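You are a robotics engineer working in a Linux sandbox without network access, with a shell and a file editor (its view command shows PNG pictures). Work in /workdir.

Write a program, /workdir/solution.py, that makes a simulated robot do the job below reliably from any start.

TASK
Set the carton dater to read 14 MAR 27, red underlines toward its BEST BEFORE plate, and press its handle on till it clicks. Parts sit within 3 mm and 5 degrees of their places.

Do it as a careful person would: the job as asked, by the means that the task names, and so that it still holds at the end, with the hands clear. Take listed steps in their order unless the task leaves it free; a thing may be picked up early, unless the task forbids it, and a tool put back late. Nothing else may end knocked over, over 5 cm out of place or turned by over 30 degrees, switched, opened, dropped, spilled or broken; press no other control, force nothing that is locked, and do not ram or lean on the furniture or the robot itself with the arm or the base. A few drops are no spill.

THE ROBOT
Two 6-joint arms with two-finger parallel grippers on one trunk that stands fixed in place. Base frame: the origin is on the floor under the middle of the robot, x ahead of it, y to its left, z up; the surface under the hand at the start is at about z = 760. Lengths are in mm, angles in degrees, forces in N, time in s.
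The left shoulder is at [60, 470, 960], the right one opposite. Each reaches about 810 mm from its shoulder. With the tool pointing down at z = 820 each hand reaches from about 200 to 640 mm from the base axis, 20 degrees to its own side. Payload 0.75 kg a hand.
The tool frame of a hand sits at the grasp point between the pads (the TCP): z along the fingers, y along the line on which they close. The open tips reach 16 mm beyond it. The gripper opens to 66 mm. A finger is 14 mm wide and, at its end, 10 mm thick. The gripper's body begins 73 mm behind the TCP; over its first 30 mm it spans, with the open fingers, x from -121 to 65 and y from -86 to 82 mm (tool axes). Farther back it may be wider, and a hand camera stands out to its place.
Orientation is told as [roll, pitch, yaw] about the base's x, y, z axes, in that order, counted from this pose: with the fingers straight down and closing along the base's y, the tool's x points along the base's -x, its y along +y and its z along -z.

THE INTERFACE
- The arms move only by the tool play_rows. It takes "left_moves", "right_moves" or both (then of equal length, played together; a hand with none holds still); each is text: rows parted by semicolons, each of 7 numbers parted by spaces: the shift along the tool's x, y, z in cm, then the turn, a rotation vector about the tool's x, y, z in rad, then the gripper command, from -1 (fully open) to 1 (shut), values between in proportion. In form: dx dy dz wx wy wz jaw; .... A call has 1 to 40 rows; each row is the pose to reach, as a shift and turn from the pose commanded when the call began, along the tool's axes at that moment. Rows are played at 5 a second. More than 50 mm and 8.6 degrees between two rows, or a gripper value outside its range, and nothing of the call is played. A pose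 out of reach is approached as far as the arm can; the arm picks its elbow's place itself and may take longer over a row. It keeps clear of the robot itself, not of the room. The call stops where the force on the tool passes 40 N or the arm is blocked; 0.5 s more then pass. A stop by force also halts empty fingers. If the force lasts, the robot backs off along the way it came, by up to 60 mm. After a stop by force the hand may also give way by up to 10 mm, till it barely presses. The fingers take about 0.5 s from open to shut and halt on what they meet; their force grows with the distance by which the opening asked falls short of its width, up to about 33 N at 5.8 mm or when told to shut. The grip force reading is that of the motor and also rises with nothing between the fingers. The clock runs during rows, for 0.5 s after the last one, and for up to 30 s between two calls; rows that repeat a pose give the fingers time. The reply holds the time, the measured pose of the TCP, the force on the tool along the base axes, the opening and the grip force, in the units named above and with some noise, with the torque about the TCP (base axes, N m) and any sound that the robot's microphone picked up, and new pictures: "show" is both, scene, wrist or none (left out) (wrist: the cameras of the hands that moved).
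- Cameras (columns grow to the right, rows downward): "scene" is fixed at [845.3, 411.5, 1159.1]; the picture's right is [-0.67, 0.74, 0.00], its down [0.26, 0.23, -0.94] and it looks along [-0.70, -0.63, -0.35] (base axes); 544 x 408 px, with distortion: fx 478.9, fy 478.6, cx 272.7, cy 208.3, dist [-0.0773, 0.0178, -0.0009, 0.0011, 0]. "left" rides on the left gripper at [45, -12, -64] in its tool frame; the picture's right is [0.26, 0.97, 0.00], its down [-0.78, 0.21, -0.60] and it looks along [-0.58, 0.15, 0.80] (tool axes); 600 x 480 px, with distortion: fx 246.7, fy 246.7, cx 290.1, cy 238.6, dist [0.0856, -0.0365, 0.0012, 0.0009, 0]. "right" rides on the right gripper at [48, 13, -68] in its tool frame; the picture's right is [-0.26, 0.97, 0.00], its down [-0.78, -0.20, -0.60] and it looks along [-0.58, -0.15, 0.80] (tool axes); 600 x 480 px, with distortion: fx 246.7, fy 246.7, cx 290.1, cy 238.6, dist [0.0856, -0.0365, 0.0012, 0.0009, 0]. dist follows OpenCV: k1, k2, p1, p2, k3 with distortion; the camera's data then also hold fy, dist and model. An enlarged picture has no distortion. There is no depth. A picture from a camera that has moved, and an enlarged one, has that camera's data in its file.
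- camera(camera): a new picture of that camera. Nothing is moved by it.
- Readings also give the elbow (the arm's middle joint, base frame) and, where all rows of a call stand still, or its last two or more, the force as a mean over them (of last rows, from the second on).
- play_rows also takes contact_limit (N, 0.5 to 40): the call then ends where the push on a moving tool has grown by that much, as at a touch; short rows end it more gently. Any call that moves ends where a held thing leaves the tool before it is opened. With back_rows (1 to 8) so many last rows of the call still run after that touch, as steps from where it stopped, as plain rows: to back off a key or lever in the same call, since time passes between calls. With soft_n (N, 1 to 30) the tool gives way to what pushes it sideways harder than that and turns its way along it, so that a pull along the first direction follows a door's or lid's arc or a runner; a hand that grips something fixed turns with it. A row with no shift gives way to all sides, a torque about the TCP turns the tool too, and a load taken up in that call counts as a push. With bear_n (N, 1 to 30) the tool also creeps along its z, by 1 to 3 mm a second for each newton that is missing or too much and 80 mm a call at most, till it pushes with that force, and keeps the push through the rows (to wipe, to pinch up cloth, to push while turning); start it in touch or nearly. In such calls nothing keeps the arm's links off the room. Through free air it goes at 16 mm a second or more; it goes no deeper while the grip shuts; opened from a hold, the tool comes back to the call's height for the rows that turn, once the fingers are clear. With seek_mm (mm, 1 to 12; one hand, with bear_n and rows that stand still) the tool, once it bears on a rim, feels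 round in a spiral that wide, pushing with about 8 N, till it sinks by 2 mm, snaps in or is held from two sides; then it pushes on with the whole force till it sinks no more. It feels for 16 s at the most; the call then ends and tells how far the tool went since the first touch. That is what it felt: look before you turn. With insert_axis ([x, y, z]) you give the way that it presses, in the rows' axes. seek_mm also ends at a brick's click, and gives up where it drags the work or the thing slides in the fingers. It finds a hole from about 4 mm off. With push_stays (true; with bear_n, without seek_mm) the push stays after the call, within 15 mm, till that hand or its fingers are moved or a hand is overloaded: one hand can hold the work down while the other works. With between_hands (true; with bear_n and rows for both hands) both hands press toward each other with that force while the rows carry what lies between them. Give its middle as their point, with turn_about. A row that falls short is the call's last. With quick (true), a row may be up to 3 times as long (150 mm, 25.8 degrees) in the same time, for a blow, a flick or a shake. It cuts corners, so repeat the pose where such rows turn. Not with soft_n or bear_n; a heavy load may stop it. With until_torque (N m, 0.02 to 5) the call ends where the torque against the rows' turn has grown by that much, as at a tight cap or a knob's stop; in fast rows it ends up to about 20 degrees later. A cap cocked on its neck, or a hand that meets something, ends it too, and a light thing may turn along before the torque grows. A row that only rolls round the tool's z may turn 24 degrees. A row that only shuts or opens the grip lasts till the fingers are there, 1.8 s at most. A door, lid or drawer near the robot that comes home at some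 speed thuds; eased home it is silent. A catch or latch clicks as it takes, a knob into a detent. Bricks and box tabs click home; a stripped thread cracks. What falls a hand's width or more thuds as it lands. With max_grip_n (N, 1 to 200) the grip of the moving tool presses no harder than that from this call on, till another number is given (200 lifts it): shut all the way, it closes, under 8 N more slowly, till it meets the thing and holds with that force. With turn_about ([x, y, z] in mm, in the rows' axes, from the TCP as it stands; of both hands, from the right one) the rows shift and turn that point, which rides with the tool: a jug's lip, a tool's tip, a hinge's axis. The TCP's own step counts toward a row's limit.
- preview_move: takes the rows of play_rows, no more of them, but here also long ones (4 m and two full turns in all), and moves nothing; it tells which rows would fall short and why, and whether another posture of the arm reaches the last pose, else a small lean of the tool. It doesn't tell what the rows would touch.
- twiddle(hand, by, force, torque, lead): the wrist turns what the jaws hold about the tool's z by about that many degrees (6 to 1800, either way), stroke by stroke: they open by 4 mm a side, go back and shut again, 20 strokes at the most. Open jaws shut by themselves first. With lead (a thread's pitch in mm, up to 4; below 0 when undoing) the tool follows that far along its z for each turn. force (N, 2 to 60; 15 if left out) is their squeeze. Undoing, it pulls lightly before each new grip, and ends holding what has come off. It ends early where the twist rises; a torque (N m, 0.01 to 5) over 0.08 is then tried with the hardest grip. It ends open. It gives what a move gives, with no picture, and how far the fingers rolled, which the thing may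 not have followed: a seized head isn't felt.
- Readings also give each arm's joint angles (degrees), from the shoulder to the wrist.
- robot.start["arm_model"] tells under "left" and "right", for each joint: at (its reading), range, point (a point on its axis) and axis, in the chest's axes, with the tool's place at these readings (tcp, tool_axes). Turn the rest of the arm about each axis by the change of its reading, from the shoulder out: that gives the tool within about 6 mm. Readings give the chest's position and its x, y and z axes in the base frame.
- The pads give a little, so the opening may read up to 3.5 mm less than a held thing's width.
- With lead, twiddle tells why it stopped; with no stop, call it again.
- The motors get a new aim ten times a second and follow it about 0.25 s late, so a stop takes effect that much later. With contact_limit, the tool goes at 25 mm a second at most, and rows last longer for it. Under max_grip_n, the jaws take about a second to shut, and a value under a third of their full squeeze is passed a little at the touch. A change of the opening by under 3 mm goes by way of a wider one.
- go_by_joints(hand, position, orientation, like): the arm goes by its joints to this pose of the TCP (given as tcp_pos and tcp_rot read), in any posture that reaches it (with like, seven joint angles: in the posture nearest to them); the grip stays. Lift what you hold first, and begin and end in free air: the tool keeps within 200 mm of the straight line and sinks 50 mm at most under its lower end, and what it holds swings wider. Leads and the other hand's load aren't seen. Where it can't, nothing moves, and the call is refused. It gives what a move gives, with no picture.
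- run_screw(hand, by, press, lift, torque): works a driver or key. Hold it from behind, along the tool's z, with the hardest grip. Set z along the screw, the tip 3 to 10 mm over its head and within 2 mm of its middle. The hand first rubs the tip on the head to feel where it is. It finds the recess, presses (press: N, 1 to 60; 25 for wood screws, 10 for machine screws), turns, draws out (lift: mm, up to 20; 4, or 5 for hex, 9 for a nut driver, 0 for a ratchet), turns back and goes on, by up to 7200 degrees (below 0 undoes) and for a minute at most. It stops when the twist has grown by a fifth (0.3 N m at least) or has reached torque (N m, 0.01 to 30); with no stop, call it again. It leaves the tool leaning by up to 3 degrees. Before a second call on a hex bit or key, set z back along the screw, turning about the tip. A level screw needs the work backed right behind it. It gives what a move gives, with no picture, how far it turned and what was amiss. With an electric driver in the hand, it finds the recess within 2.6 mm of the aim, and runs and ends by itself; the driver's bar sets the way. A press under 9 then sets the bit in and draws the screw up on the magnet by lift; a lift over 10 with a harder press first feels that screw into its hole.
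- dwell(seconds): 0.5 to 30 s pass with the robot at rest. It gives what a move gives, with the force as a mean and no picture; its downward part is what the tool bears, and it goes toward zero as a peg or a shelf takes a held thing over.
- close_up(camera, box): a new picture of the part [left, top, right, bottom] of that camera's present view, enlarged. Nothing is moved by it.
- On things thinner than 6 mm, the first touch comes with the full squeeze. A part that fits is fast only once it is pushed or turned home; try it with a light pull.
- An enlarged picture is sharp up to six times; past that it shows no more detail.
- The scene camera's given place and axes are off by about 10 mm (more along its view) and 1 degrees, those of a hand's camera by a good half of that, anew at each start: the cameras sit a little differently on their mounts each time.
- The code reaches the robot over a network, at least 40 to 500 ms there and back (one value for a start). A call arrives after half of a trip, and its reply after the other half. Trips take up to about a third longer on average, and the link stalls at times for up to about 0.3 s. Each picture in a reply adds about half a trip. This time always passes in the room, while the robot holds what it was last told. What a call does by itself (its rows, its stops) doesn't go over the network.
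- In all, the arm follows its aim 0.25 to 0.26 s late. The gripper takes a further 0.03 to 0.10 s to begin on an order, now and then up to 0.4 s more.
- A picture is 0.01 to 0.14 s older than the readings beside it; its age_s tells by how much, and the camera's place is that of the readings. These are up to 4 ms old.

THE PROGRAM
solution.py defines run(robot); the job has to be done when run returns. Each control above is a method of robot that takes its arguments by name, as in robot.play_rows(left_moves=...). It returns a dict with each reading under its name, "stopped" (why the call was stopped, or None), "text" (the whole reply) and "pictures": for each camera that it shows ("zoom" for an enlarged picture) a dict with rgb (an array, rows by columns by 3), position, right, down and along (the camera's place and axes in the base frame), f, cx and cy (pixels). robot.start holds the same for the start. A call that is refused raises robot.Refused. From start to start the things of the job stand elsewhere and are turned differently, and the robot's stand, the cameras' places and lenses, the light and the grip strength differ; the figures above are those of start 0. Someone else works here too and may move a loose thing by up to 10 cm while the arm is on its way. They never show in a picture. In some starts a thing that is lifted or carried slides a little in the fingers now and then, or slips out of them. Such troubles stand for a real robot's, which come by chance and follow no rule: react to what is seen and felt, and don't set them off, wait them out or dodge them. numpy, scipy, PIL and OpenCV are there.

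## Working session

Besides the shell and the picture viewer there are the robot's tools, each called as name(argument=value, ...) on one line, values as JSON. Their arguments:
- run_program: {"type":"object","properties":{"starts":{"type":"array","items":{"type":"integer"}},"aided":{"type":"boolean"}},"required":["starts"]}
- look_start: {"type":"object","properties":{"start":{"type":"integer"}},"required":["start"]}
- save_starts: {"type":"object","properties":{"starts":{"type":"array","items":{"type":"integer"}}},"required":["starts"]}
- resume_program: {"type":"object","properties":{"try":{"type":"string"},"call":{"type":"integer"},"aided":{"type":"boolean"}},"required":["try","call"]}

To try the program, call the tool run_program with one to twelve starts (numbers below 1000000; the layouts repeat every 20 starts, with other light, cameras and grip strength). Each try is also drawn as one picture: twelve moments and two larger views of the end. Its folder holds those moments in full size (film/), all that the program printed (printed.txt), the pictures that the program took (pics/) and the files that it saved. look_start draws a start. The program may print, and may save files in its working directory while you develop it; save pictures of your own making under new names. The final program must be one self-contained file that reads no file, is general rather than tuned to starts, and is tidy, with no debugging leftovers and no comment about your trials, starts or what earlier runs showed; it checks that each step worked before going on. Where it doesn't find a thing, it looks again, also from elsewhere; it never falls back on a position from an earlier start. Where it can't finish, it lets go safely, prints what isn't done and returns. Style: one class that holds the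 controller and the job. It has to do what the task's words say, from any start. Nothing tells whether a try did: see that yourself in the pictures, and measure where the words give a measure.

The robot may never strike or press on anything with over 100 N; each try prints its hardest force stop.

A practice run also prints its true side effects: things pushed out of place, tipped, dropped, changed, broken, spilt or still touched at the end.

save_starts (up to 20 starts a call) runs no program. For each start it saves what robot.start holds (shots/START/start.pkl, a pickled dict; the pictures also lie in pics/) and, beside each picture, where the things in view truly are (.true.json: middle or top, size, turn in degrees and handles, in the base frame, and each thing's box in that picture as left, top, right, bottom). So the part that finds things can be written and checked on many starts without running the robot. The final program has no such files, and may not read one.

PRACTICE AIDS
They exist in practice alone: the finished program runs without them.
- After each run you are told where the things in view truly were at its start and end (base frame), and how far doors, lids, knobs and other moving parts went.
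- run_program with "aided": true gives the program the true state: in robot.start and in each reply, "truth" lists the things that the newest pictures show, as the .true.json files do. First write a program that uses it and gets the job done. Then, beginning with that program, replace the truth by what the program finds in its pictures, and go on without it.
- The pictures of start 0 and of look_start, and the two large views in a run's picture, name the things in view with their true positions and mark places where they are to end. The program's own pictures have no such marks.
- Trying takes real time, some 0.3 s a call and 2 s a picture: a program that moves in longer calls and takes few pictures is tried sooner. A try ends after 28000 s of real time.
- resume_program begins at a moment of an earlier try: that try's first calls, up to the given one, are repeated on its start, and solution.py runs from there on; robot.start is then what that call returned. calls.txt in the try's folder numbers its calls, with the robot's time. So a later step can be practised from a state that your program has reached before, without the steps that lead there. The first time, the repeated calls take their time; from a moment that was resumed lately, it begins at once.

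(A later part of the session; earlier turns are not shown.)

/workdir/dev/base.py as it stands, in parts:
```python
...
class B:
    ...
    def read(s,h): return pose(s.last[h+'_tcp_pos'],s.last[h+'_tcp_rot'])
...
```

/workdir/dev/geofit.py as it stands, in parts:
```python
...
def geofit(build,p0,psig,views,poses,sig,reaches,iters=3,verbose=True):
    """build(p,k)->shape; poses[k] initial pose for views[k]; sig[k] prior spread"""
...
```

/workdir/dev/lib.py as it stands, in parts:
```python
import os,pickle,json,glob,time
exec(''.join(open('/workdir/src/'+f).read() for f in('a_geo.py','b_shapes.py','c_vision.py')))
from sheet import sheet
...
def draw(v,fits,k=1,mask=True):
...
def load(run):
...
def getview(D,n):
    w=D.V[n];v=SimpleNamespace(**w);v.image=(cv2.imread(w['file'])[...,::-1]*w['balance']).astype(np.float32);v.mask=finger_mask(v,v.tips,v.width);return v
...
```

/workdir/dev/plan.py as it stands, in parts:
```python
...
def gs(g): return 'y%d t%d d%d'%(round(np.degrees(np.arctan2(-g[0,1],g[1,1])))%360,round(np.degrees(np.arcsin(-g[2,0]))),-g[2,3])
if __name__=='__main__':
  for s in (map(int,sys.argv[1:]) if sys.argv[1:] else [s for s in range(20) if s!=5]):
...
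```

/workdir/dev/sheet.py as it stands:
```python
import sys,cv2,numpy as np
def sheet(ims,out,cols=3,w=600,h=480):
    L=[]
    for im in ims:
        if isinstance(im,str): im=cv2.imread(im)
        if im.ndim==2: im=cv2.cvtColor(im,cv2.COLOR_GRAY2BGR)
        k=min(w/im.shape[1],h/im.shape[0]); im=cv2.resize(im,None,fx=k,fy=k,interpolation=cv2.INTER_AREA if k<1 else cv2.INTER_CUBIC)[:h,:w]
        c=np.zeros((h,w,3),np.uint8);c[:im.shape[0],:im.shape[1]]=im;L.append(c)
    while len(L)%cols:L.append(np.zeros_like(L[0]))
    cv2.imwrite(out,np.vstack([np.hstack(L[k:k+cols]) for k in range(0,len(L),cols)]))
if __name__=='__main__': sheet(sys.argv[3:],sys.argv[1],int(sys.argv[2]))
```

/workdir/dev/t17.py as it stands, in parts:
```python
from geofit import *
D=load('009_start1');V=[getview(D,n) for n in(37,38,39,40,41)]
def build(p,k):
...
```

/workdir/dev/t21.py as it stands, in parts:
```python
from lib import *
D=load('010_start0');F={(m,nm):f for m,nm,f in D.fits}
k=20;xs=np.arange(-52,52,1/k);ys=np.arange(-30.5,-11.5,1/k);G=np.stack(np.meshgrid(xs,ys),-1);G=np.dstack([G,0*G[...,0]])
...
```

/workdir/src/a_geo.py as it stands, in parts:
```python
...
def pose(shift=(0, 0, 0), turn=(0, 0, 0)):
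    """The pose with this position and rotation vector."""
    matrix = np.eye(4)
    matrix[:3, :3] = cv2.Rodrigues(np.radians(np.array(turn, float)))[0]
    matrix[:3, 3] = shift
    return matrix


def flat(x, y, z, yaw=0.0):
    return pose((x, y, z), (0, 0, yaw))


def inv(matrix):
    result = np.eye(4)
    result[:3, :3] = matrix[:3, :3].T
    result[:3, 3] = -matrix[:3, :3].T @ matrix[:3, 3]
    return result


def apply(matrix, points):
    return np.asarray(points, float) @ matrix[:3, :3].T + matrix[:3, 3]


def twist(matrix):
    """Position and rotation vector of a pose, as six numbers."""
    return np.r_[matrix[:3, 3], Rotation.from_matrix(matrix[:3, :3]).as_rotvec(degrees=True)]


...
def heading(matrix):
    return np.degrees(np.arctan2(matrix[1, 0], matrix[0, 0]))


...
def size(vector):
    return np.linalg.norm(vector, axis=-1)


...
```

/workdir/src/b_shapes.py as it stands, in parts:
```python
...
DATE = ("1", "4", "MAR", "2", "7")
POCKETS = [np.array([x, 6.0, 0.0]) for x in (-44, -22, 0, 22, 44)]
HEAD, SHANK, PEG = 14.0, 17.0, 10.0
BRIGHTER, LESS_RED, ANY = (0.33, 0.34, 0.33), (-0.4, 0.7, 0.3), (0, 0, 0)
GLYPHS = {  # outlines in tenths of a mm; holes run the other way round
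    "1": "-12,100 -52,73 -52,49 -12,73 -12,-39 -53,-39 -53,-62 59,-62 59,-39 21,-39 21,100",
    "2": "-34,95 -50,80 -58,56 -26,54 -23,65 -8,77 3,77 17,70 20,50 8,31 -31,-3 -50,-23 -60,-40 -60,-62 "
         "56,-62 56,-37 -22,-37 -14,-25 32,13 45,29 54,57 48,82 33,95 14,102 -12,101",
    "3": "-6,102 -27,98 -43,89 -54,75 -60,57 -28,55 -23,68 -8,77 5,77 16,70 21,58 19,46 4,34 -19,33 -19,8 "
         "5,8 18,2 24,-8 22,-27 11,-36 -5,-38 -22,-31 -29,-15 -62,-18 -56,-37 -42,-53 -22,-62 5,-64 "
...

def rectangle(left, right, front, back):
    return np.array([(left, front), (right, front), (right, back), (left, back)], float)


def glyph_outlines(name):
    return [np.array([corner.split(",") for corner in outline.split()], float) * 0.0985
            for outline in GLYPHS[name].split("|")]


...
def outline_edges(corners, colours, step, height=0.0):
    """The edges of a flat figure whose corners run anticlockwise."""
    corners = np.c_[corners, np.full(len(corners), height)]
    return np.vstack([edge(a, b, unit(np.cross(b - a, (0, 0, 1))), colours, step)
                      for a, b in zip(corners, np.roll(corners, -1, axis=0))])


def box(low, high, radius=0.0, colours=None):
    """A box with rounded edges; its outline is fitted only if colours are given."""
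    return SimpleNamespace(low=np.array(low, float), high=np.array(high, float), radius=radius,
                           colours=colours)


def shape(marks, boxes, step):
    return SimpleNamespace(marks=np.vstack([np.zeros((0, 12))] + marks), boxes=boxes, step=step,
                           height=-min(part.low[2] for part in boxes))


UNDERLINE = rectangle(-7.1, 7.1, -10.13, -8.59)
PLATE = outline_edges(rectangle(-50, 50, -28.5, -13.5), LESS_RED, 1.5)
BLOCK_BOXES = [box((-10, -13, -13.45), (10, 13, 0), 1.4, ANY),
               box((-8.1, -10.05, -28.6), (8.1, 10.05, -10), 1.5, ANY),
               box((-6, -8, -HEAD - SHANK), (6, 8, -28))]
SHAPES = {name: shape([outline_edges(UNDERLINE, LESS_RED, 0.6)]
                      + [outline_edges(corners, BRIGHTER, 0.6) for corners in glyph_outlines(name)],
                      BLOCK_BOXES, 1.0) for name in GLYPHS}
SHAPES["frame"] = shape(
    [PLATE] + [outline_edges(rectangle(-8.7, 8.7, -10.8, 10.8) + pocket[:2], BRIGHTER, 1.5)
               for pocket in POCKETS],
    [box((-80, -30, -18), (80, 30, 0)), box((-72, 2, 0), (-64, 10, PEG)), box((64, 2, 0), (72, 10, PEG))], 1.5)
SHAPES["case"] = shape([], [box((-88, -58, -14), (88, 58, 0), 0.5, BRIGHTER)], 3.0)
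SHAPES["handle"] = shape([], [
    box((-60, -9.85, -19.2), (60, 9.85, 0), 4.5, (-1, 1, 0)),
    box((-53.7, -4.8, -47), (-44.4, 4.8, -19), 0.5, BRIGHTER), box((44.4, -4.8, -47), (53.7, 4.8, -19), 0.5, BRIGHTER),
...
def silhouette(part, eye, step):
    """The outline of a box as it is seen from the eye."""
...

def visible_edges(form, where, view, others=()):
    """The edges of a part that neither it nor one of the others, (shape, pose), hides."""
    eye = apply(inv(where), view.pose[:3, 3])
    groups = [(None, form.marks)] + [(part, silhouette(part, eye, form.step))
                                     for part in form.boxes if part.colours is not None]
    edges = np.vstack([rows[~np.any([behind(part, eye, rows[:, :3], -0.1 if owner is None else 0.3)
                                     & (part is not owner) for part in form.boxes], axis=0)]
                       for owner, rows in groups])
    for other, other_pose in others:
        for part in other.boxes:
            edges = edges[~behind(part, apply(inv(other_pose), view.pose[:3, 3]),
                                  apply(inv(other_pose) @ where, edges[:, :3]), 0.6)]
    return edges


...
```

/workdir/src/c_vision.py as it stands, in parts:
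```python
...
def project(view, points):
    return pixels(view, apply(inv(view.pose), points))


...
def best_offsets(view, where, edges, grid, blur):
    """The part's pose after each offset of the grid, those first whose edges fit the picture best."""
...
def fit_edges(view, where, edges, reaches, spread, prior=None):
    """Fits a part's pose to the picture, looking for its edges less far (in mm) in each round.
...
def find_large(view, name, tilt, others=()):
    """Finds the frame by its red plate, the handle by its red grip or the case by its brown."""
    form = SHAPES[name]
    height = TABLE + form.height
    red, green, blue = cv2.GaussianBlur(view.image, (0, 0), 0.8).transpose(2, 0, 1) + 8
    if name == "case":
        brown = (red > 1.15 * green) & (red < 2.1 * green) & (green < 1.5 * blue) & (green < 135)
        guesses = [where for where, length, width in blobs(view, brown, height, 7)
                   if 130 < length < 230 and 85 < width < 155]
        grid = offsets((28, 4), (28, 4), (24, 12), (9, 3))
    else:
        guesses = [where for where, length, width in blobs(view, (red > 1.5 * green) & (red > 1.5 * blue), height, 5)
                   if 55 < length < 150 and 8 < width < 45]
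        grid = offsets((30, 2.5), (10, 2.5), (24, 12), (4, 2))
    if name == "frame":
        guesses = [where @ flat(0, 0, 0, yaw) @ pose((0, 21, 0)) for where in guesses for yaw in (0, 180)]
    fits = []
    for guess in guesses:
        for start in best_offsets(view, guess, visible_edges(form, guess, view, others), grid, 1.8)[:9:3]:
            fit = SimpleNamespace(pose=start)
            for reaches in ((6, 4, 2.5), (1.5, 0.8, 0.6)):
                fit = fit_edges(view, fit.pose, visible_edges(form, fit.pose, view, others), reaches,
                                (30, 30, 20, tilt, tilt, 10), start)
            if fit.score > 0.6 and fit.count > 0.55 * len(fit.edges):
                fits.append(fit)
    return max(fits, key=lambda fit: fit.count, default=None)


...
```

View /workdir/dev/a.png

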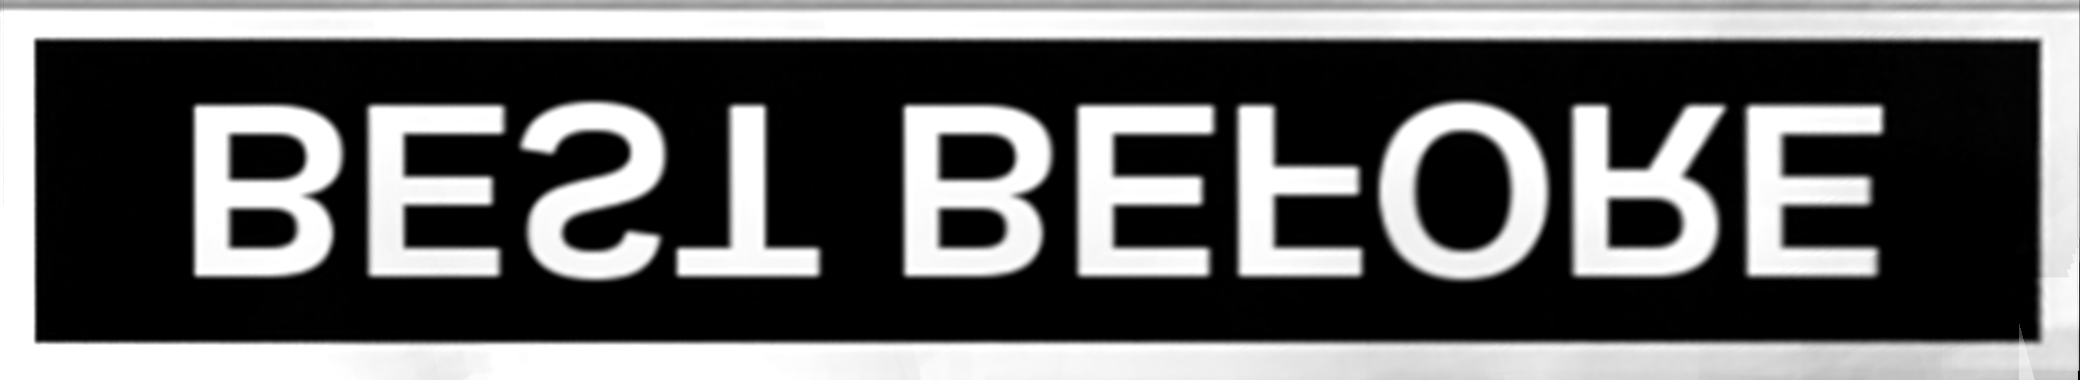

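```bash
cd /workdir/dev; cat > t22.py <<'E'
from geofit import *
LET={ # hundredths -> written in tenths, origin lower left
'B':"0,0 49,0 63,5 71,13 73,22 68,37 56,44 64,50 68,61 66,72 59,80 45,84 0,84 | 17,52 17,71 41,71 48,68 51,61 49,55 44,52 | 17,14 17,37 45,37 52,34 55,26 53,18 46,14",
'E':"0,0 67,0 67,14 17,14 17,35 61,35 61,49 17,49 17,71 64,71 64,84 0,84",
'F':"0,0 17,0 17,30 60,30 60,44 17,44 17,71 61,71 61,84 0,84",
'T':"26,0 44,0 44,71 70,71 70,84 0,84 0,71 26,71",
'R':"0,0 17,0 17,32 37,32 56,0 75,0 54,35 67,44 71,59 66,76 47,84 0,84 | 17,46 17,71 45,71 54,64 54,53 46,46",
'O':"42,-2 64,4 78,17 84,42 78,67 64,80 42,86 20,80 6,67 0,42 6,17 20,4 | 42,12 27,17 19,28 17,42 19,57 27,68 42,73 56,68 64,57 66,42 64,28 56,17",
}
POS=[('B',-42.0),('E',-33.3),('T',-17.97),('B',-6.6),('E',2.08),('F',10.06),('O',17.05),('R',26.75),('E',35.42)]
def letters(pos): return [np.array([c.split(',') for c in o.split()],float)/10+(x,-25.2) for l,x in pos for o in LET[l].split('|')]
def build(p,k):
    hx,hy,yc,xc,zp,s,px,py=p[:8]
    pos=[(l,x+d) for (l,x),d in zip(POS,p[8:])]
    M=[outline_edges((rectangle(-px,px,-21-py,-21+py)-(0,-21))*s+(0,-21),LESS_RED,1.2,zp)]+[outline_edges((c-(0,-21))*s+(0,-21),(.4,-.7,-.3),1.2,zp) for c in letters(pos)]
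    M+=[outline_edges(rectangle(-hx,hx,-hy,hy)+(q[0]+xc,yc),BRIGHTER,1.0) for q in POCKETS]
    return shape(M,[box((-80,-30,-18),(80,30,-1))],1.5)
if __name__=='__main__':
    D=load('010_start0');F={(m,nm):f for m,nm,f in D.fits}
    ns=[n for (n,nm) in F if nm=='frame' and n in(30,31,34,42,43,46,60,61,64,68,69,70,74,76,86,87,88)]
    V=[]
    for n in ns:
        v=getview(D,n);T=F[n,'frame'].pose;v.others=[(SHAPES[o],g.pose) for (m,o),g in F.items() if m==n and o!='frame']
        cur=[o for (m,o) in F if m==n and o!='frame'][0]
        v.others+=[(SHAPES[b],T@pose(POCKETS[i]+(0,0,15))) for i,b in enumerate(DATE) if i>DATE.index(cur)];V.append(v)
    P=[F[n,'frame'].pose for n in ns]
    D2=load('009_start1');D3=load('010_start0')
    for DD in (D2,D3):
      for n in range(7,21):
        v=getview(DD,n);f=find_large(v,'frame',6)
        if f and size(f.pose[:3,3]-v.pose[:3,3])<260: V.append(v);P.append(f.pose);ns.append(n)
    p,X,fits=geofit(build,[8.9,10.9,6,0,.3,1,50,7.5]+[0]*9,[.3,.3,.5,.01,.5,.01,.2,.1]+[.1]*9,V,P,[(3,3,3,1,1,1) if n>25 else (3,3,3,3,3,1) for n in ns],(.8,.6,.5,.4,.3,.3))
    np.set_printoptions(precision=3);print(p)
    for n,x,f in zip(ns,X,fits): print(n,x,f.pose[:3,3],twist(f.pose@flat(0,0,0,-heading(f.pose)))[3:5])
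    sheet([draw(v,[f],1,False) for v,f in zip(V[::2],fits[::2])][:12],'a.png',4,500,400)
E
python t22.py
```

```text
0.8 [ 8.75 10.8   5.52  0.02  0.22  1.   49.97  7.44 -0.03 -0.07 -0.04 -0.08 -0.12 -0.11 -0.07 -0.09 -0.1 ] [0.42, 0.37, 0.42, 0.5, 0.42, 0.55, 0.52, 0.38, 0.72, 0.6, 0.45, 0.5, 0.44, 0.6, 0.4, 0.34, 0.64, 0.96, 0.99, 0.91, 1.0, 0.99, 0.92, 0.96, 1.0, 1.0, 0.85]
0.6 [ 8.76 10.81  5.53  0.02  0.2   1.   49.92  7.43  0.01 -0.04 -0.02 -0.07 -0.12 -0.11 -0.08 -0.11 -0.13] [0.55, 0.53, 0.54, 0.65, 0.6, 0.69, 0.77, 0.65, 0.88, 0.68, 0.64, 0.71, 0.67, 0.63, 0.59, 0.44, 0.7, 0.99, 1.0, 1.0, 1.0, 1.0, 1.0, 1.0, 1.0, 1.0, 1.0]
0.5 [ 8.76 10.81  5.53  0.02  0.2   1.   49.88  7.43  0.04 -0.01 -0.01 -0.06 -0.12 -0.12 -0.09 -0.13 -0.16] [0.55, 0.54, 0.53, 0.66, 0.6, 0.69, 0.77, 0.65, 0.88, 0.68, 0.64, 0.71, 0.67, 0.64, 0.6, 0.44, 0.7, 0.99, 1.0, 1.0, 1.0, 1.0, 1.0, 1.0, 1.0, 1.0, 1.0]
0.4 [ 8.76 10.81  5.54  0.02  0.2   1.   49.86  7.43  0.06  0.   -0.   -0.06 -0.12 -0.12 -0.1  -0.14 -0.17] [0.56, 0.54, 0.54, 0.67, 0.61, 0.69, 0.78, 0.66, 0.88, 0.68, 0.65, 0.71, 0.67, 0.64, 0.59, 0.44, 0.7, 0.99, 1.0, 1.0, 1.0, 1.0, 1.0, 1.0, 1.0, 1.0, 1.0]
0.3 [ 8.76 10.81  5.54  0.02  0.2   1.   49.85  7.43  0.06  0.   -0.   -0.06 -0.12 -0.12 -0.1  -0.15 -0.18] [0.56, 0.54, 0.54, 0.67, 0.61, 0.69, 0.78, 0.66, 0.88, 0.69, 0.65, 0.71, 0.67, 0.64, 0.59, 0.44, 0.7, 0.99, 1.0, 1.0, 1.0, 1.0, 1.0, 1.0, 1.0, 1.0, 1.0]
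0.3 [ 8.76 10.81  5.54  0.02  0.2   1.   49.85  7.43  0.07  0.01  0.   -0.06 -0.12 -0.12 -0.1  -0.15 -0.18] [0.56, 0.54, 0.54, 0.66, 0.61, 0.69, 0.77, 0.65, 0.88, 0.68, 0.65, 0.71, 0.67, 0.64, 0.6, 0.44, 0.7, 0.99, 1.0, 1.0, 1.0, 1.0, 1.0, 1.0, 1.0, 1.0, 1.0]
[ 8.76  10.81   5.54   0.019  0.204  1.003 49.85   7.426  0.065  0.006  0.001 -0.059 -0.12  -0.123 -0.102 -0.148 -0.179]
30 [-0.315  0.405  1.416  0.2    0.477 -0.117] [ 425.212 -130.778  778.509] [-0.382  0.305]
31 [-0.292  0.416  1.256  0.141  0.554 -0.148] [ 424.768 -130.889  778.491] [-0.498  0.317]
34 [-0.288  0.39   1.18   0.091  0.492 -0.145] [ 425.127 -130.296  778.515] [-0.401  0.217]
42 [-0.305  0.361  1.253  0.253  0.435 -0.111] [ 425.365 -130.367  778.326] [-0.356  0.371]
43 [-0.286  0.335  0.929  0.121  0.495 -0.156] [ 425.323 -130.276  777.756] [-0.407  0.289]
46 [-0.243  0.318  0.935  0.074  0.534 -0.163] [ 426.709 -128.172  778.143] [-0.378  0.199]
60 [-0.32   0.302  1.081  0.277  0.525 -0.136] [ 427.699 -127.593  778.137] [-0.352  0.393]
61 [-0.298  0.289  0.85   0.216  0.448 -0.127] [ 427.807 -127.746  777.738] [-0.326  0.342]
64 [-0.264  0.283  0.878  0.099  0.366 -0.1  ] [ 428.858 -126.355  777.949] [-0.28   0.202]
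68 [ 0.435  0.122  0.345 -0.267 -0.105  0.021] [ 428.068 -128.451  778.123] [ 0.022 -0.307]
69 [ 0.757  0.093  0.142 -0.334 -0.127  0.029] [ 427.994 -128.086  778.347] [ 0.024 -0.361]
70 [-0.324  0.055 -0.295 -1.139  0.026 -0.01 ] [ 426.584 -130.328  777.738] [-0.38  -1.116]
74 [ 0.867  0.139  0.654 -0.114  0.055 -0.015] [ 427.171 -129.269  777.927] [-0.083 -0.128]
76 [ 0.044  0.086  0.079 -0.745 -0.03   0.027] [ 427.114 -129.014  777.527] [-0.209 -0.766]
86 [-0.401  0.409  1.507  0.604 -0.163  0.052] [ 427.901 -127.608  778.302] [0.381 0.555]
87 [-0.375  0.368  0.942  0.077  0.15  -0.061] [ 427.822 -127.191  777.556] [-0.087  0.157]
88 [-0.107  0.318  1.064  0.129  0.207 -0.122] [ 428.853 -126.119  777.855] [-0.109  0.106]
9 [ 0.138 -0.013  1.232  1.058 -1.09  -0.154] [ 368.983 -110.389  777.865] [-1.341  0.291]
10 [-0.034  0.238 -0.17   2.929 -0.011  0.006] [ 371.467 -105.958  779.076] [-0.31 -0.72]
11 [-0.381  0.177  1.928 -1.274  1.603 -0.044] [ 371.199 -106.959  778.291] [-0.429  0.368]
12 [-0.021  0.418  0.303 -2.052  0.371 -0.13 ] [ 368.252 -107.574  779.115] [0.352 1.322]
13 [-0.026  0.385  0.005 -1.879  0.203 -0.085] [ 371.286 -107.028  778.754] [0.544 0.677]
9 [-0.094  0.164  0.002  2.621 -0.193 -0.066] [ 417.607 -131.047  779.372] [ 0.309 -0.186]
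10 [-0.113  0.075  0.531  3.293  0.774  0.156] [ 421.749 -131.035  778.672] [0.407 0.32 ]
11 [-0.021  0.437  0.291 -2.345  0.237 -0.071] [ 423.291 -131.67   778.635] [-0.231  0.76 ]
12 [-0.028  0.368 -0.008 -1.882  0.112 -0.051] [ 423.003 -133.441  778.625] [-0.236  0.495]
13 [-0.04   0.449  0.186 -3.486  0.112 -0.016] [ 424.221 -132.132  778.527] [-0.063 -0.469]
```

View /workdir/dev/a.png

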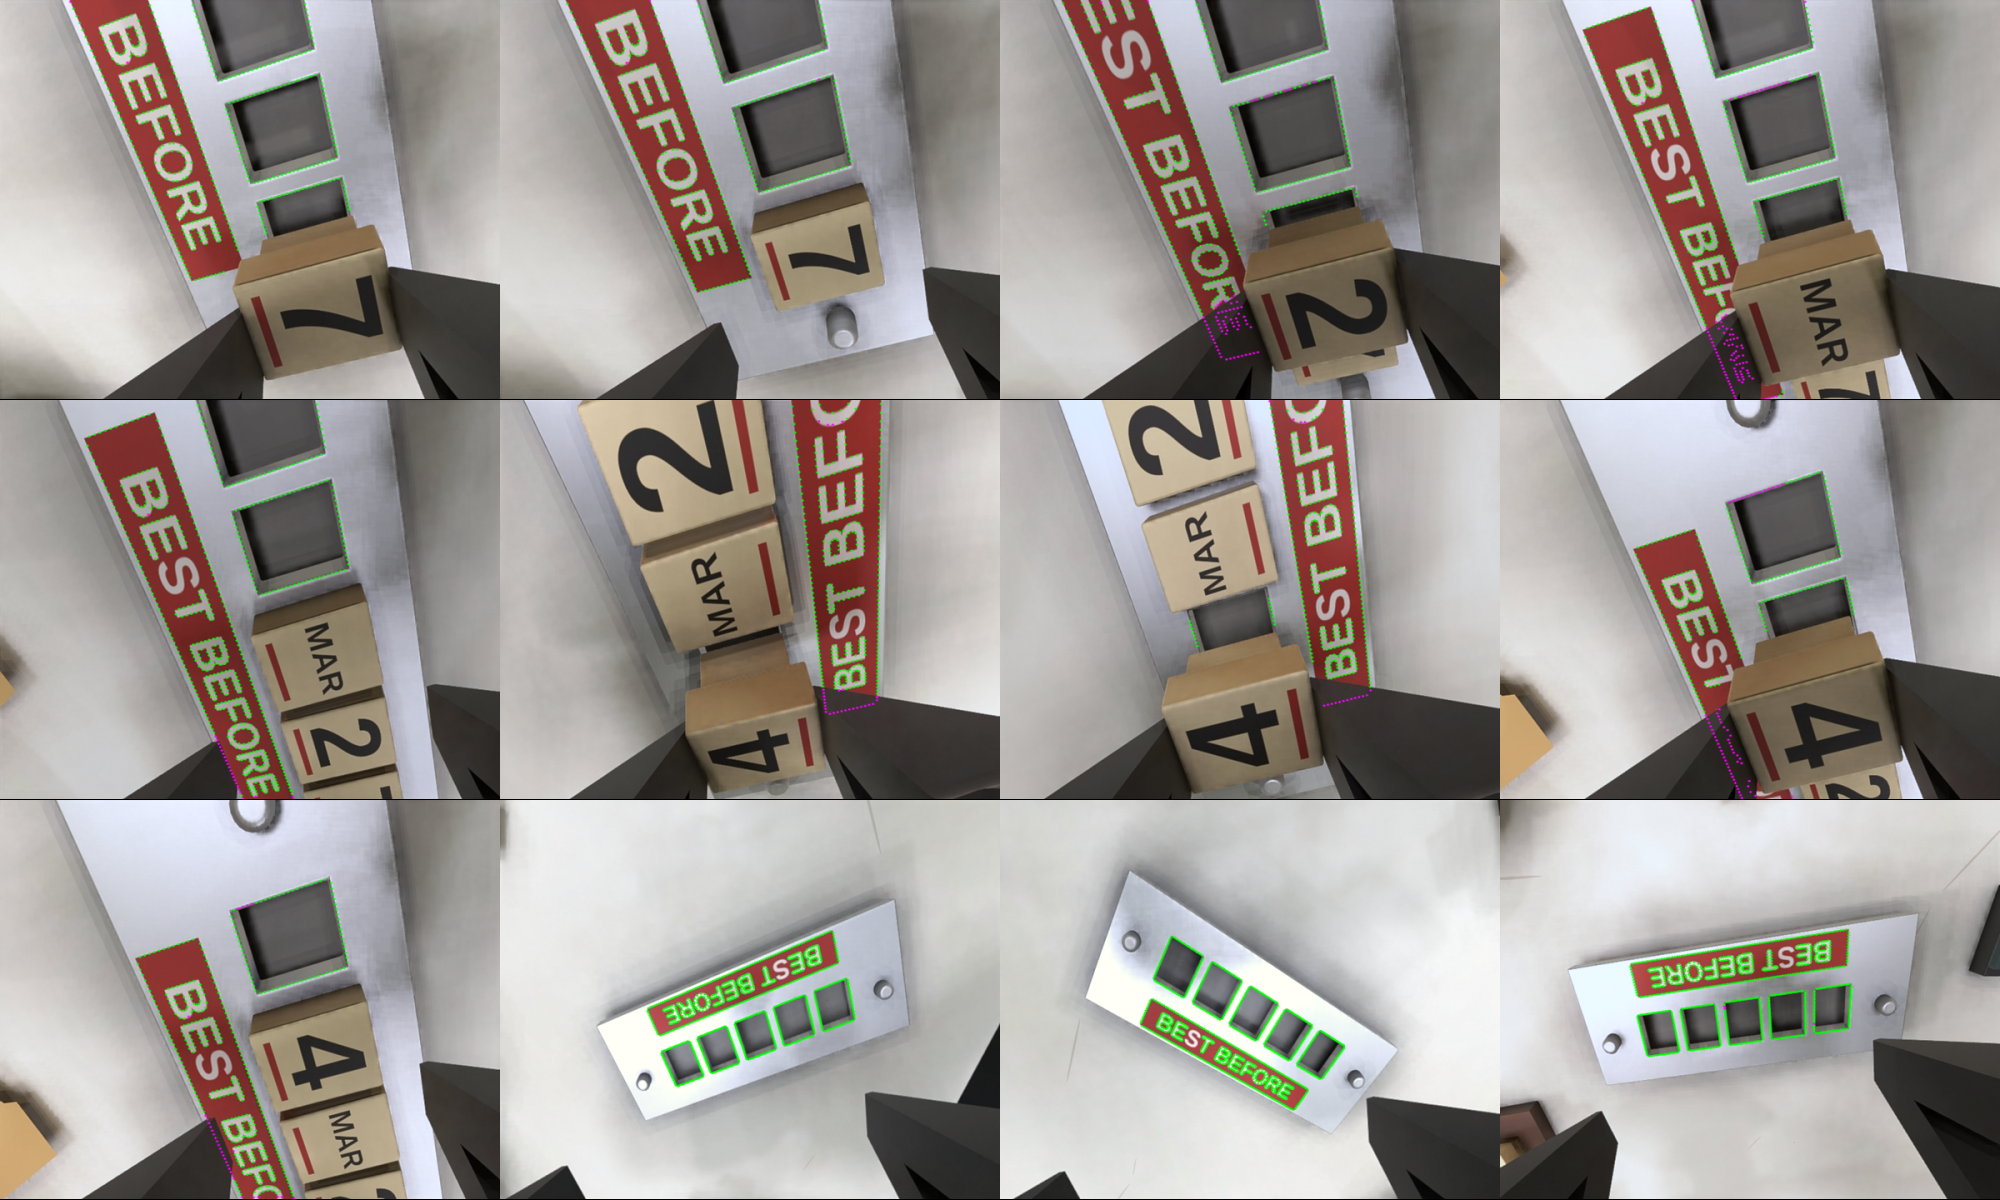

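```bash
cd /workdir/src; python - <<'E'
s=open('b_shapes.py').read()
s=s.replace('HEAD, SHANK, PEG = 14.0, 17.0, 10.0','HEAD, SHANK, PEG = 14.5, 16.2, 10.0')
s=s.replace('''}


def rectangle''','''}
LETTERS = {
    "B": "0,0 49,0 63,5 71,13 73,22 68,37 56,44 64,50 68,61 66,72 59,80 45,84 0,84 | 17,52 17,71 41,71 48,68 "
         "51,61 49,55 44,52 | 17,14 17,37 45,37 52,34 55,26 53,18 46,14",
    "E": "0,0 67,0 67,14 17,14 17,35 61,35 61,49 17,49 17,71 64,71 64,84 0,84",
    "F": "0,0 17,0 17,30 60,30 60,44 17,44 17,71 61,71 61,84 0,84",
    "O": "42,-2 64,4 78,17 84,42 78,67 64,80 42,86 20,80 6,67 0,42 6,17 20,4 | 42,12 27,17 19,28 17,42 19,57 "
         "27,68 42,73 56,68 64,57 66,42 64,28 56,17",
    "R": "0,0 17,0 17,32 37,32 56,0 75,0 54,35 67,44 71,59 66,76 47,84 0,84 | 17,46 17,71 45,71 54,64 54,53 46,46",
    "T": "26,0 44,0 44,71 70,71 70,84 0,84 0,71 26,71",
}
LETTERING = zip("BETBEFORE", (-42.06, -33.39, -18.02, -6.68, 1.97, 9.97, 17.0, 26.68, 35.35))


def rectangle''')
s=s.replace('''def glyph_outlines(name):
    return [np.array([corner.split(",") for corner in outline.split()], float) * 0.0985
            for outline in GLYPHS[name].split("|")]
''','''def outlines(text, scale=0.0993):
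    return [np.array([corner.split(",") for corner in outline.split()], float) * scale for outline in text.split("|")]
''')
s=s.replace('glyph_outlines(name)','outlines(GLYPHS[name])')
s=s.replace('''def shape(marks, boxes, step):
    return SimpleNamespace(marks=np.vstack([np.zeros((0, 12))] + marks), boxes=boxes, step=step,
                           height=-min(part.low[2] for part in boxes))
''','''def shape(marks, boxes, step, details=()):
    marks = np.vstack([np.zeros((0, 12)), *marks])
    return SimpleNamespace(marks=marks, fine_marks=np.vstack([marks, *details]), boxes=boxes, step=step,
                           height=-min(part.low[2] for part in boxes))
''')
s=s.replace('rectangle(-7.1, 7.1, -10.13, -8.59)','rectangle(-7.15, 7.15, -10.21, -8.66)')
s=s.replace('''PLATE = outline_edges(rectangle(-50, 50, -28.5, -13.5), LESS_RED, 1.5)
''','')
i=s.index('BLOCK_BOXES = ');j=s.index('SHAPES = {')
s=s[:i]+'''BLOCK_BOXES = [box((-10.06, -13.1, -13.55), (10.06, 13.1, 0), 1.4, ANY),
               box((-8.18, -10.12, -28.85), (8.18, 10.12, -10), 1.5, ANY),
               box((-7, -9, -HEAD - SHANK), (7, 9, -29))]
'''+s[j:]
i=s.index('SHAPES["frame"]');j=s.index('SHAPES["case"]')
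s=s[:i]+'''SHAPES["frame"] = shape(
    [outline_edges(rectangle(-50, 50, -28, -13.05), LESS_RED, 1.5, 0.2)]
    + [outline_edges(rectangle(-8.77, 8.77, -10.8, 10.8) + pocket[:2], BRIGHTER, 1.5) for pocket in POCKETS],
    [box((-80, -30, -18), (80, 30, 0)), box((-72, 2, 0), (-64, 10, PEG)), box((64, 2, 0), (72, 10, PEG))], 1.5,
    [outline_edges(corners + (x, -24.75), -np.array(LESS_RED), 1.3, 0.2)
     for letter, x in LETTERING for corners in outlines(LETTERS[letter], 0.1003)])
'''+s[j:]
s=s.replace('def visible_edges(form, where, view, others=()):','def visible_edges(form, where, view, others=(), fine=True):')
s=s.replace('''    groups = [(None, form.marks)] + [(part, silhouette(part, eye, form.step))
                                     for part in form.boxes if part.colours is not None]
''','''    groups = [(None, form.fine_marks if fine else form.marks)]
    groups += [(part, silhouette(part, eye, form.step)) for part in form.boxes if part.colours is not None]
''')
open('b_shapes.py','w').write(s)
s=open('c_vision.py').read()
s=s.replace('glyph_outlines(name)','outlines(GLYPHS[name])')
s=s.replace('best_offsets(view, guess, visible_edges(form, guess, view, others), grid, 1.8)','best_offsets(view, guess, visible_edges(form, guess, view, others, False), grid, 1.8)')
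s=s.replace('''            for reaches in ((6, 4, 2.5), (1.5, 0.8, 0.6)):
                fit = fit_edges(view, fit.pose, visible_edges(form, fit.pose, view, others), reaches,''','''            for fine, reaches in ((False, (6, 4, 2.5, 1.5)), (True, (1.0, 0.8, 0.6))):
                fit = fit_edges(view, fit.pose, visible_edges(form, fit.pose, view, others, fine), reaches,''')
open('c_vision.py','w').write(s)
E
cd ../dev; cat > t23.py <<'E'
from lib import *
D=load('010_start0');F={(m,nm):f for m,nm,f in D.fits}
def trk(v,name,T,others,spread):
    f=SimpleNamespace(pose=T)
    for r in((2,1.2),(.7,.4,.4)): f=fit_edges(v,f.pose,visible_edges(SHAPES[name],f.pose,v,others),r,spread,T)
    return f
for n in (34,46,52,64,70,76,82,88):
    v=getview(D,n);cur=[o for (m,o) in F if m==n and o!='frame'][0];T=F[n,'frame'].pose
    b=trk(v,cur,F[n,cur].pose,[(SHAPES['frame'],T)],(8,8,8,2,2,8))
    f=trk(v,'frame',T,[(SHAPES[o],T@pose(POCKETS[i]+(0,0,15))) for i,o in enumerate(DATE) if i>=DATE.index(cur)],(8,8,4,.3,.3,8))
    print(n,cur,'%.2f %.2f'%(b.score,f.score),f.pose[:3,3],twist(inv(f.pose@pose(POCKETS[DATE.index(cur)]+(0,0,HEAD)))@b.pose))
L=[]
for n in (9,10,11,12,13):
    v=getview(D,n);f=find_large(v,'frame',6);print(n,f.score,f.pose[:3,3],twist(f.pose@flat(0,0,0,-heading(f.pose)))[3:5])
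    for x in(-68,68):
      for z in (10,):
        k=15;G=np.stack(np.meshgrid(np.arange(-10,10,1/k)+x,np.arange(10,-10,-1/k)+6),-1);G=np.dstack([G,0*G[...,0]+z])
        im=cv2.remap(v.image,*project(v,apply(f.pose,G)).astype(np.float32).transpose(2,0,1),cv2.INTER_CUBIC).clip(0,255).astype(np.uint8)[...,::-1].copy()
        cv2.circle(im,(150,150),int(2.7*k),(0,255,0));L.append(im)
sheet(L,'a.png',5,300,300)
E
python t23.py
```

```text
34 7 0.99 1.00 [ 425.61 -130.46  778.33] [ 0.25 -0.43 -0.14  0.26 -0.29  0.12]
46 2 0.97 1.00 [ 427.2  -128.32  778.  ] [-0.33 -0.25  0.03  0.6  -0.57  0.78]
52 2 0.98 1.00 [ 427.91 -128.02  778.05] [ 0.15 -0.3   0.05  0.66 -0.58  0.12]
64 MAR 1.00 1.00 [ 429.35 -126.49  777.84] [ 0.1  -0.02 -0.42  0.05  0.4   1.  ]
70 4 0.85 0.99 [ 427.03 -130.48  778.11] [ 1.03 -0.43  0.57 -0.27 -0.34  0.01]
76 4 0.92 0.99 [ 427.58 -129.19  777.57] [-0.2  -0.14 -0.11  1.76  2.37 -0.01]
82 4 1.00 1.00 [ 428.44 -127.82  777.64] [ 0.22 -0.43  0.16  0.43 -0.3   0.11]
88 4 0.99 1.00 [ 429.32 -126.24  777.82] [ 0.2  -0.41  0.16  0.26 -0.26 -0.02]
9 0.9955686853766618 [ 418.04 -131.19  779.33] [ 0.37 -0.09]
10 1.0 [ 422.19 -131.16  778.62] [0.51 0.52]
11 1.0 [ 423.75 -131.81  778.63] [-0.2   0.85]
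12 1.0 [ 423.45 -133.58  778.62] [-0.27  0.53]
13 1.0 [ 424.67 -132.27  778.58] [-0.1 -0.3]
```

View /workdir/dev/a.png

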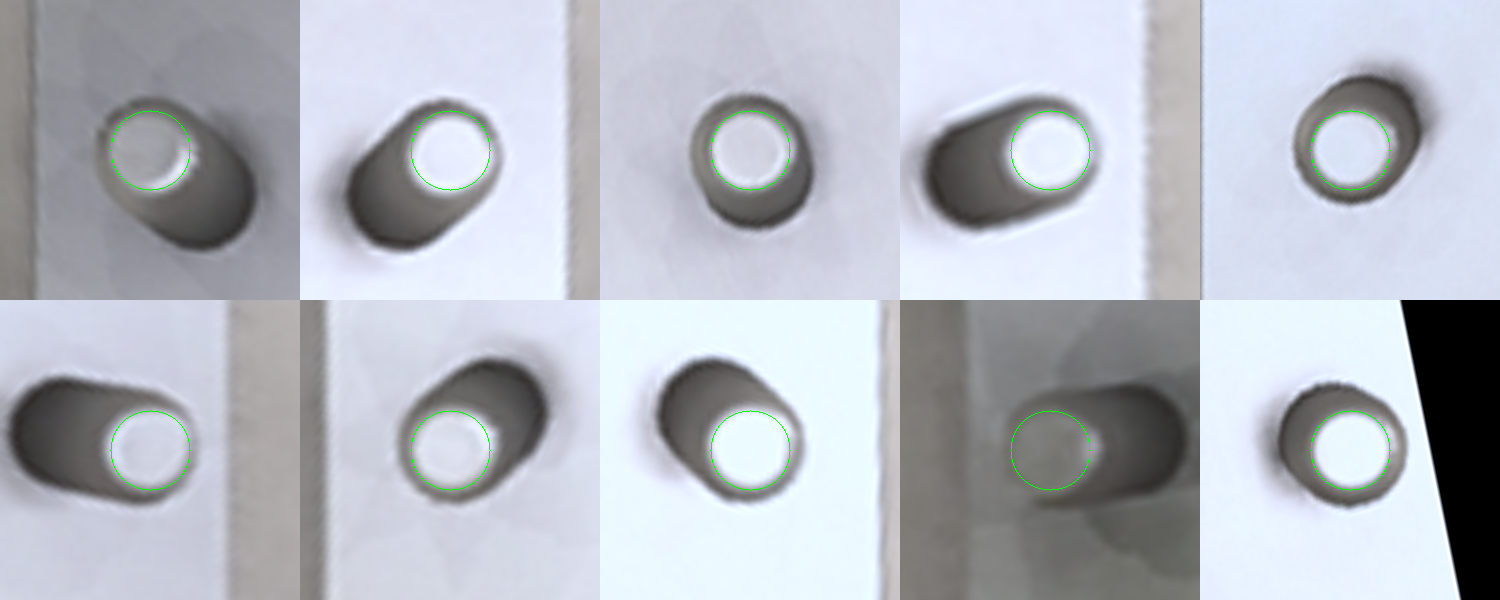

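```bash
cd /workdir/src; ls -la; cat build.sh; cat a_geo.py
```

```text
total 96
drwxr-xr-x 2 agent agent  4096 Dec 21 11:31 .
drwxr-xr-x 9 agent agent  4096 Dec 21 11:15 ..
-rw-r--r-- 1 agent agent  4471 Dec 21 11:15 a_geo.py
-rw-r--r-- 1 agent agent  8867 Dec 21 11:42 b_shapes.py
-rwxr-xr-x 1 agent agent   164 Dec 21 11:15 build.sh
-rw-r--r-- 1 agent agent 10729 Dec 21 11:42 c_vision.py
-rw-r--r-- 1 agent agent 22902 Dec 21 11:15 d_ctrl.py
-rw-r--r-- 1 agent agent 11231 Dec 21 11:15 e_job.py
-rw-r--r-- 1 agent agent  4247 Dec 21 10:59 e_test.py
-rw-r--r-- 1 agent agent  1007 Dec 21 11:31 t_fric.py
-rw-r--r-- 1 agent agent  3513 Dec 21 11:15 z_debug.py
#!/bin/sh
cd /workdir/src; cat a_geo.py b_shapes.py c_vision.py d_ctrl.py e_job.py $1 > ../solution.py; python -m py_compile ../solution.py && wc -l ../solution.py
"""Sets the carton dater to 14 MAR 27 and presses its handle on.

Each hand's camera and joint readings are first calibrated on the type case and the frame. Every
part is then measured from close by, fitting its edges in an enlarged picture, before it is taken
and before it is put in. A part that the hand at the frame cannot reach is passed over by way of a
free place on the table. Lengths are in mm, angles in degrees, poses are 4 x 4 matrices.
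"""
import itertools
from types import SimpleNamespace

import cv2
import numpy as np
from scipy.optimize import least_squares
from scipy.spatial.transform import Rotation

# ---------------------------------------------------------------------------------- geometry


def pose(shift=(0, 0, 0), turn=(0, 0, 0)):
    """The pose with this position and rotation vector."""
    matrix = np.eye(4)
    matrix[:3, :3] = cv2.Rodrigues(np.radians(np.array(turn, float)))[0]
    matrix[:3, 3] = shift
    return matrix


def flat(x, y, z, yaw=0.0):
    return pose((x, y, z), (0, 0, yaw))


def inv(matrix):
    result = np.eye(4)
    result[:3, :3] = matrix[:3, :3].T
    result[:3, 3] = -matrix[:3, :3].T @ matrix[:3, 3]
    return result


def apply(matrix, points):
    return np.asarray(points, float) @ matrix[:3, :3].T + matrix[:3, 3]


def twist(matrix):
    """Position and rotation vector of a pose, as six numbers."""
    return np.r_[matrix[:3, 3], Rotation.from_matrix(matrix[:3, :3]).as_rotvec(degrees=True)]


def raised(matrix, height):
    return pose((0, 0, height)) @ matrix


def heading(matrix):
    return np.degrees(np.arctan2(matrix[1, 0], matrix[0, 0]))


def lean(matrix):
    """The angle between a pose's z axis and the vertical."""
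    return np.degrees(np.arccos(np.clip(matrix[2, 2], -1, 1)))


def levelled(matrix):
    return flat(*matrix[:3, 3], heading(matrix))


def size(vector):
    return np.linalg.norm(vector, axis=-1)


def unit(vector):
    return vector / (size(vector)[..., None] + 1e-12)


def offsets(x=(0, 1), y=(0, 1), z=(0, 1), turn=(0, 1), axis=(0, 0, 1)):
    """A grid of poses; shifts and the turn about the axis are given as (reach either way, step)."""
    axes = [np.arange(-reach, reach + step / 2, step) for reach, step in (x, y, z, turn)]
    grid = np.array(list(itertools.product(*axes)))
    poses = np.tile(np.eye(4), (len(grid), 1, 1))
    poses[:, :3, :3] = Rotation.from_rotvec(grid[:, 3:] * axis, degrees=True).as_matrix()
    poses[:, :3, 3] = grid[:, :3]
    return poses


# -------------------------------------------------------------------------------------- arms

HANDS = ("left", "right")
SIDE = {"left": 1, "right": -1}
SHOULDER = {hand: np.array([60.0, 470.0 * SIDE[hand], 960.0]) for hand in HANDS}
UPPER_ARM, ELBOW_SET, FOREARM, WRIST = 305.85, 11.227, 300.0, 199.75
DOWN = pose(turn=(0, 180, 0))
TIPS = pose((3.7, 0, 16))  # the middle between the fingertips, in the tool's frame
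FRICTION = np.array([0.17, 1.2, 0.4, 0.18, 0.25, 0.2])  # degrees by which a joint trails


def forward(hand, joints):
    """The tool's pose at these joint angles."""
    waist, shoulder, elbow, roll, pitch, spin = joints
    return (pose(SHOULDER[hand], (0, 0, waist)) @ pose(turn=(0, shoulder + ELBOW_SET, 0))
            @ pose((0, 0, UPPER_ARM), (0, elbow - ELBOW_SET, 0)) @ pose((0, 0, FOREARM), (0, 0, roll))
            @ pose(turn=(0, pitch, 0)) @ pose((0, 0, WRIST), (0, 0, spin)))


def backward(hand, tool):
    """The joint angles for this pose of the tool; beyond reach the arm is straight."""
    wrist = tool[:3, 3] - WRIST * tool[:3, 2] - SHOULDER[hand]
    span = size(wrist)
    inner = np.arccos(np.clip((UPPER_ARM**2 + span**2 - FOREARM**2) / (2 * UPPER_ARM * span), -1, 1))
    bend = np.arccos(np.clip((span**2 - UPPER_ARM**2 - FOREARM**2) / (2 * UPPER_ARM * FOREARM), -1, 1))
    waist = np.degrees(np.arctan2(wrist[1], wrist[0]))
    shoulder = np.degrees(np.arctan2(size(wrist[:2]), wrist[2]) - inner) - ELBOW_SET
    elbow = np.degrees(bend) + ELBOW_SET
    rest = inv(flat(0, 0, 0, waist) @ pose(turn=(0, shoulder + elbow, 0))) @ tool
    wrist_angles = np.arctan2([rest[1, 2], size(rest[:2, 2]), rest[2, 1]],
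                              [rest[0, 2], rest[2, 2], -rest[2, 0]])
    return np.r_[waist, shoulder, elbow, np.degrees(wrist_angles)]


def read_pose(reply, hand):
    tool = pose(reply[hand + "_tcp_pos"])
    tool[:3, :3] = Rotation.from_euler("xyz", reply[hand + "_tcp_rot"], degrees=True).as_matrix()
    return tool @ DOWN
```

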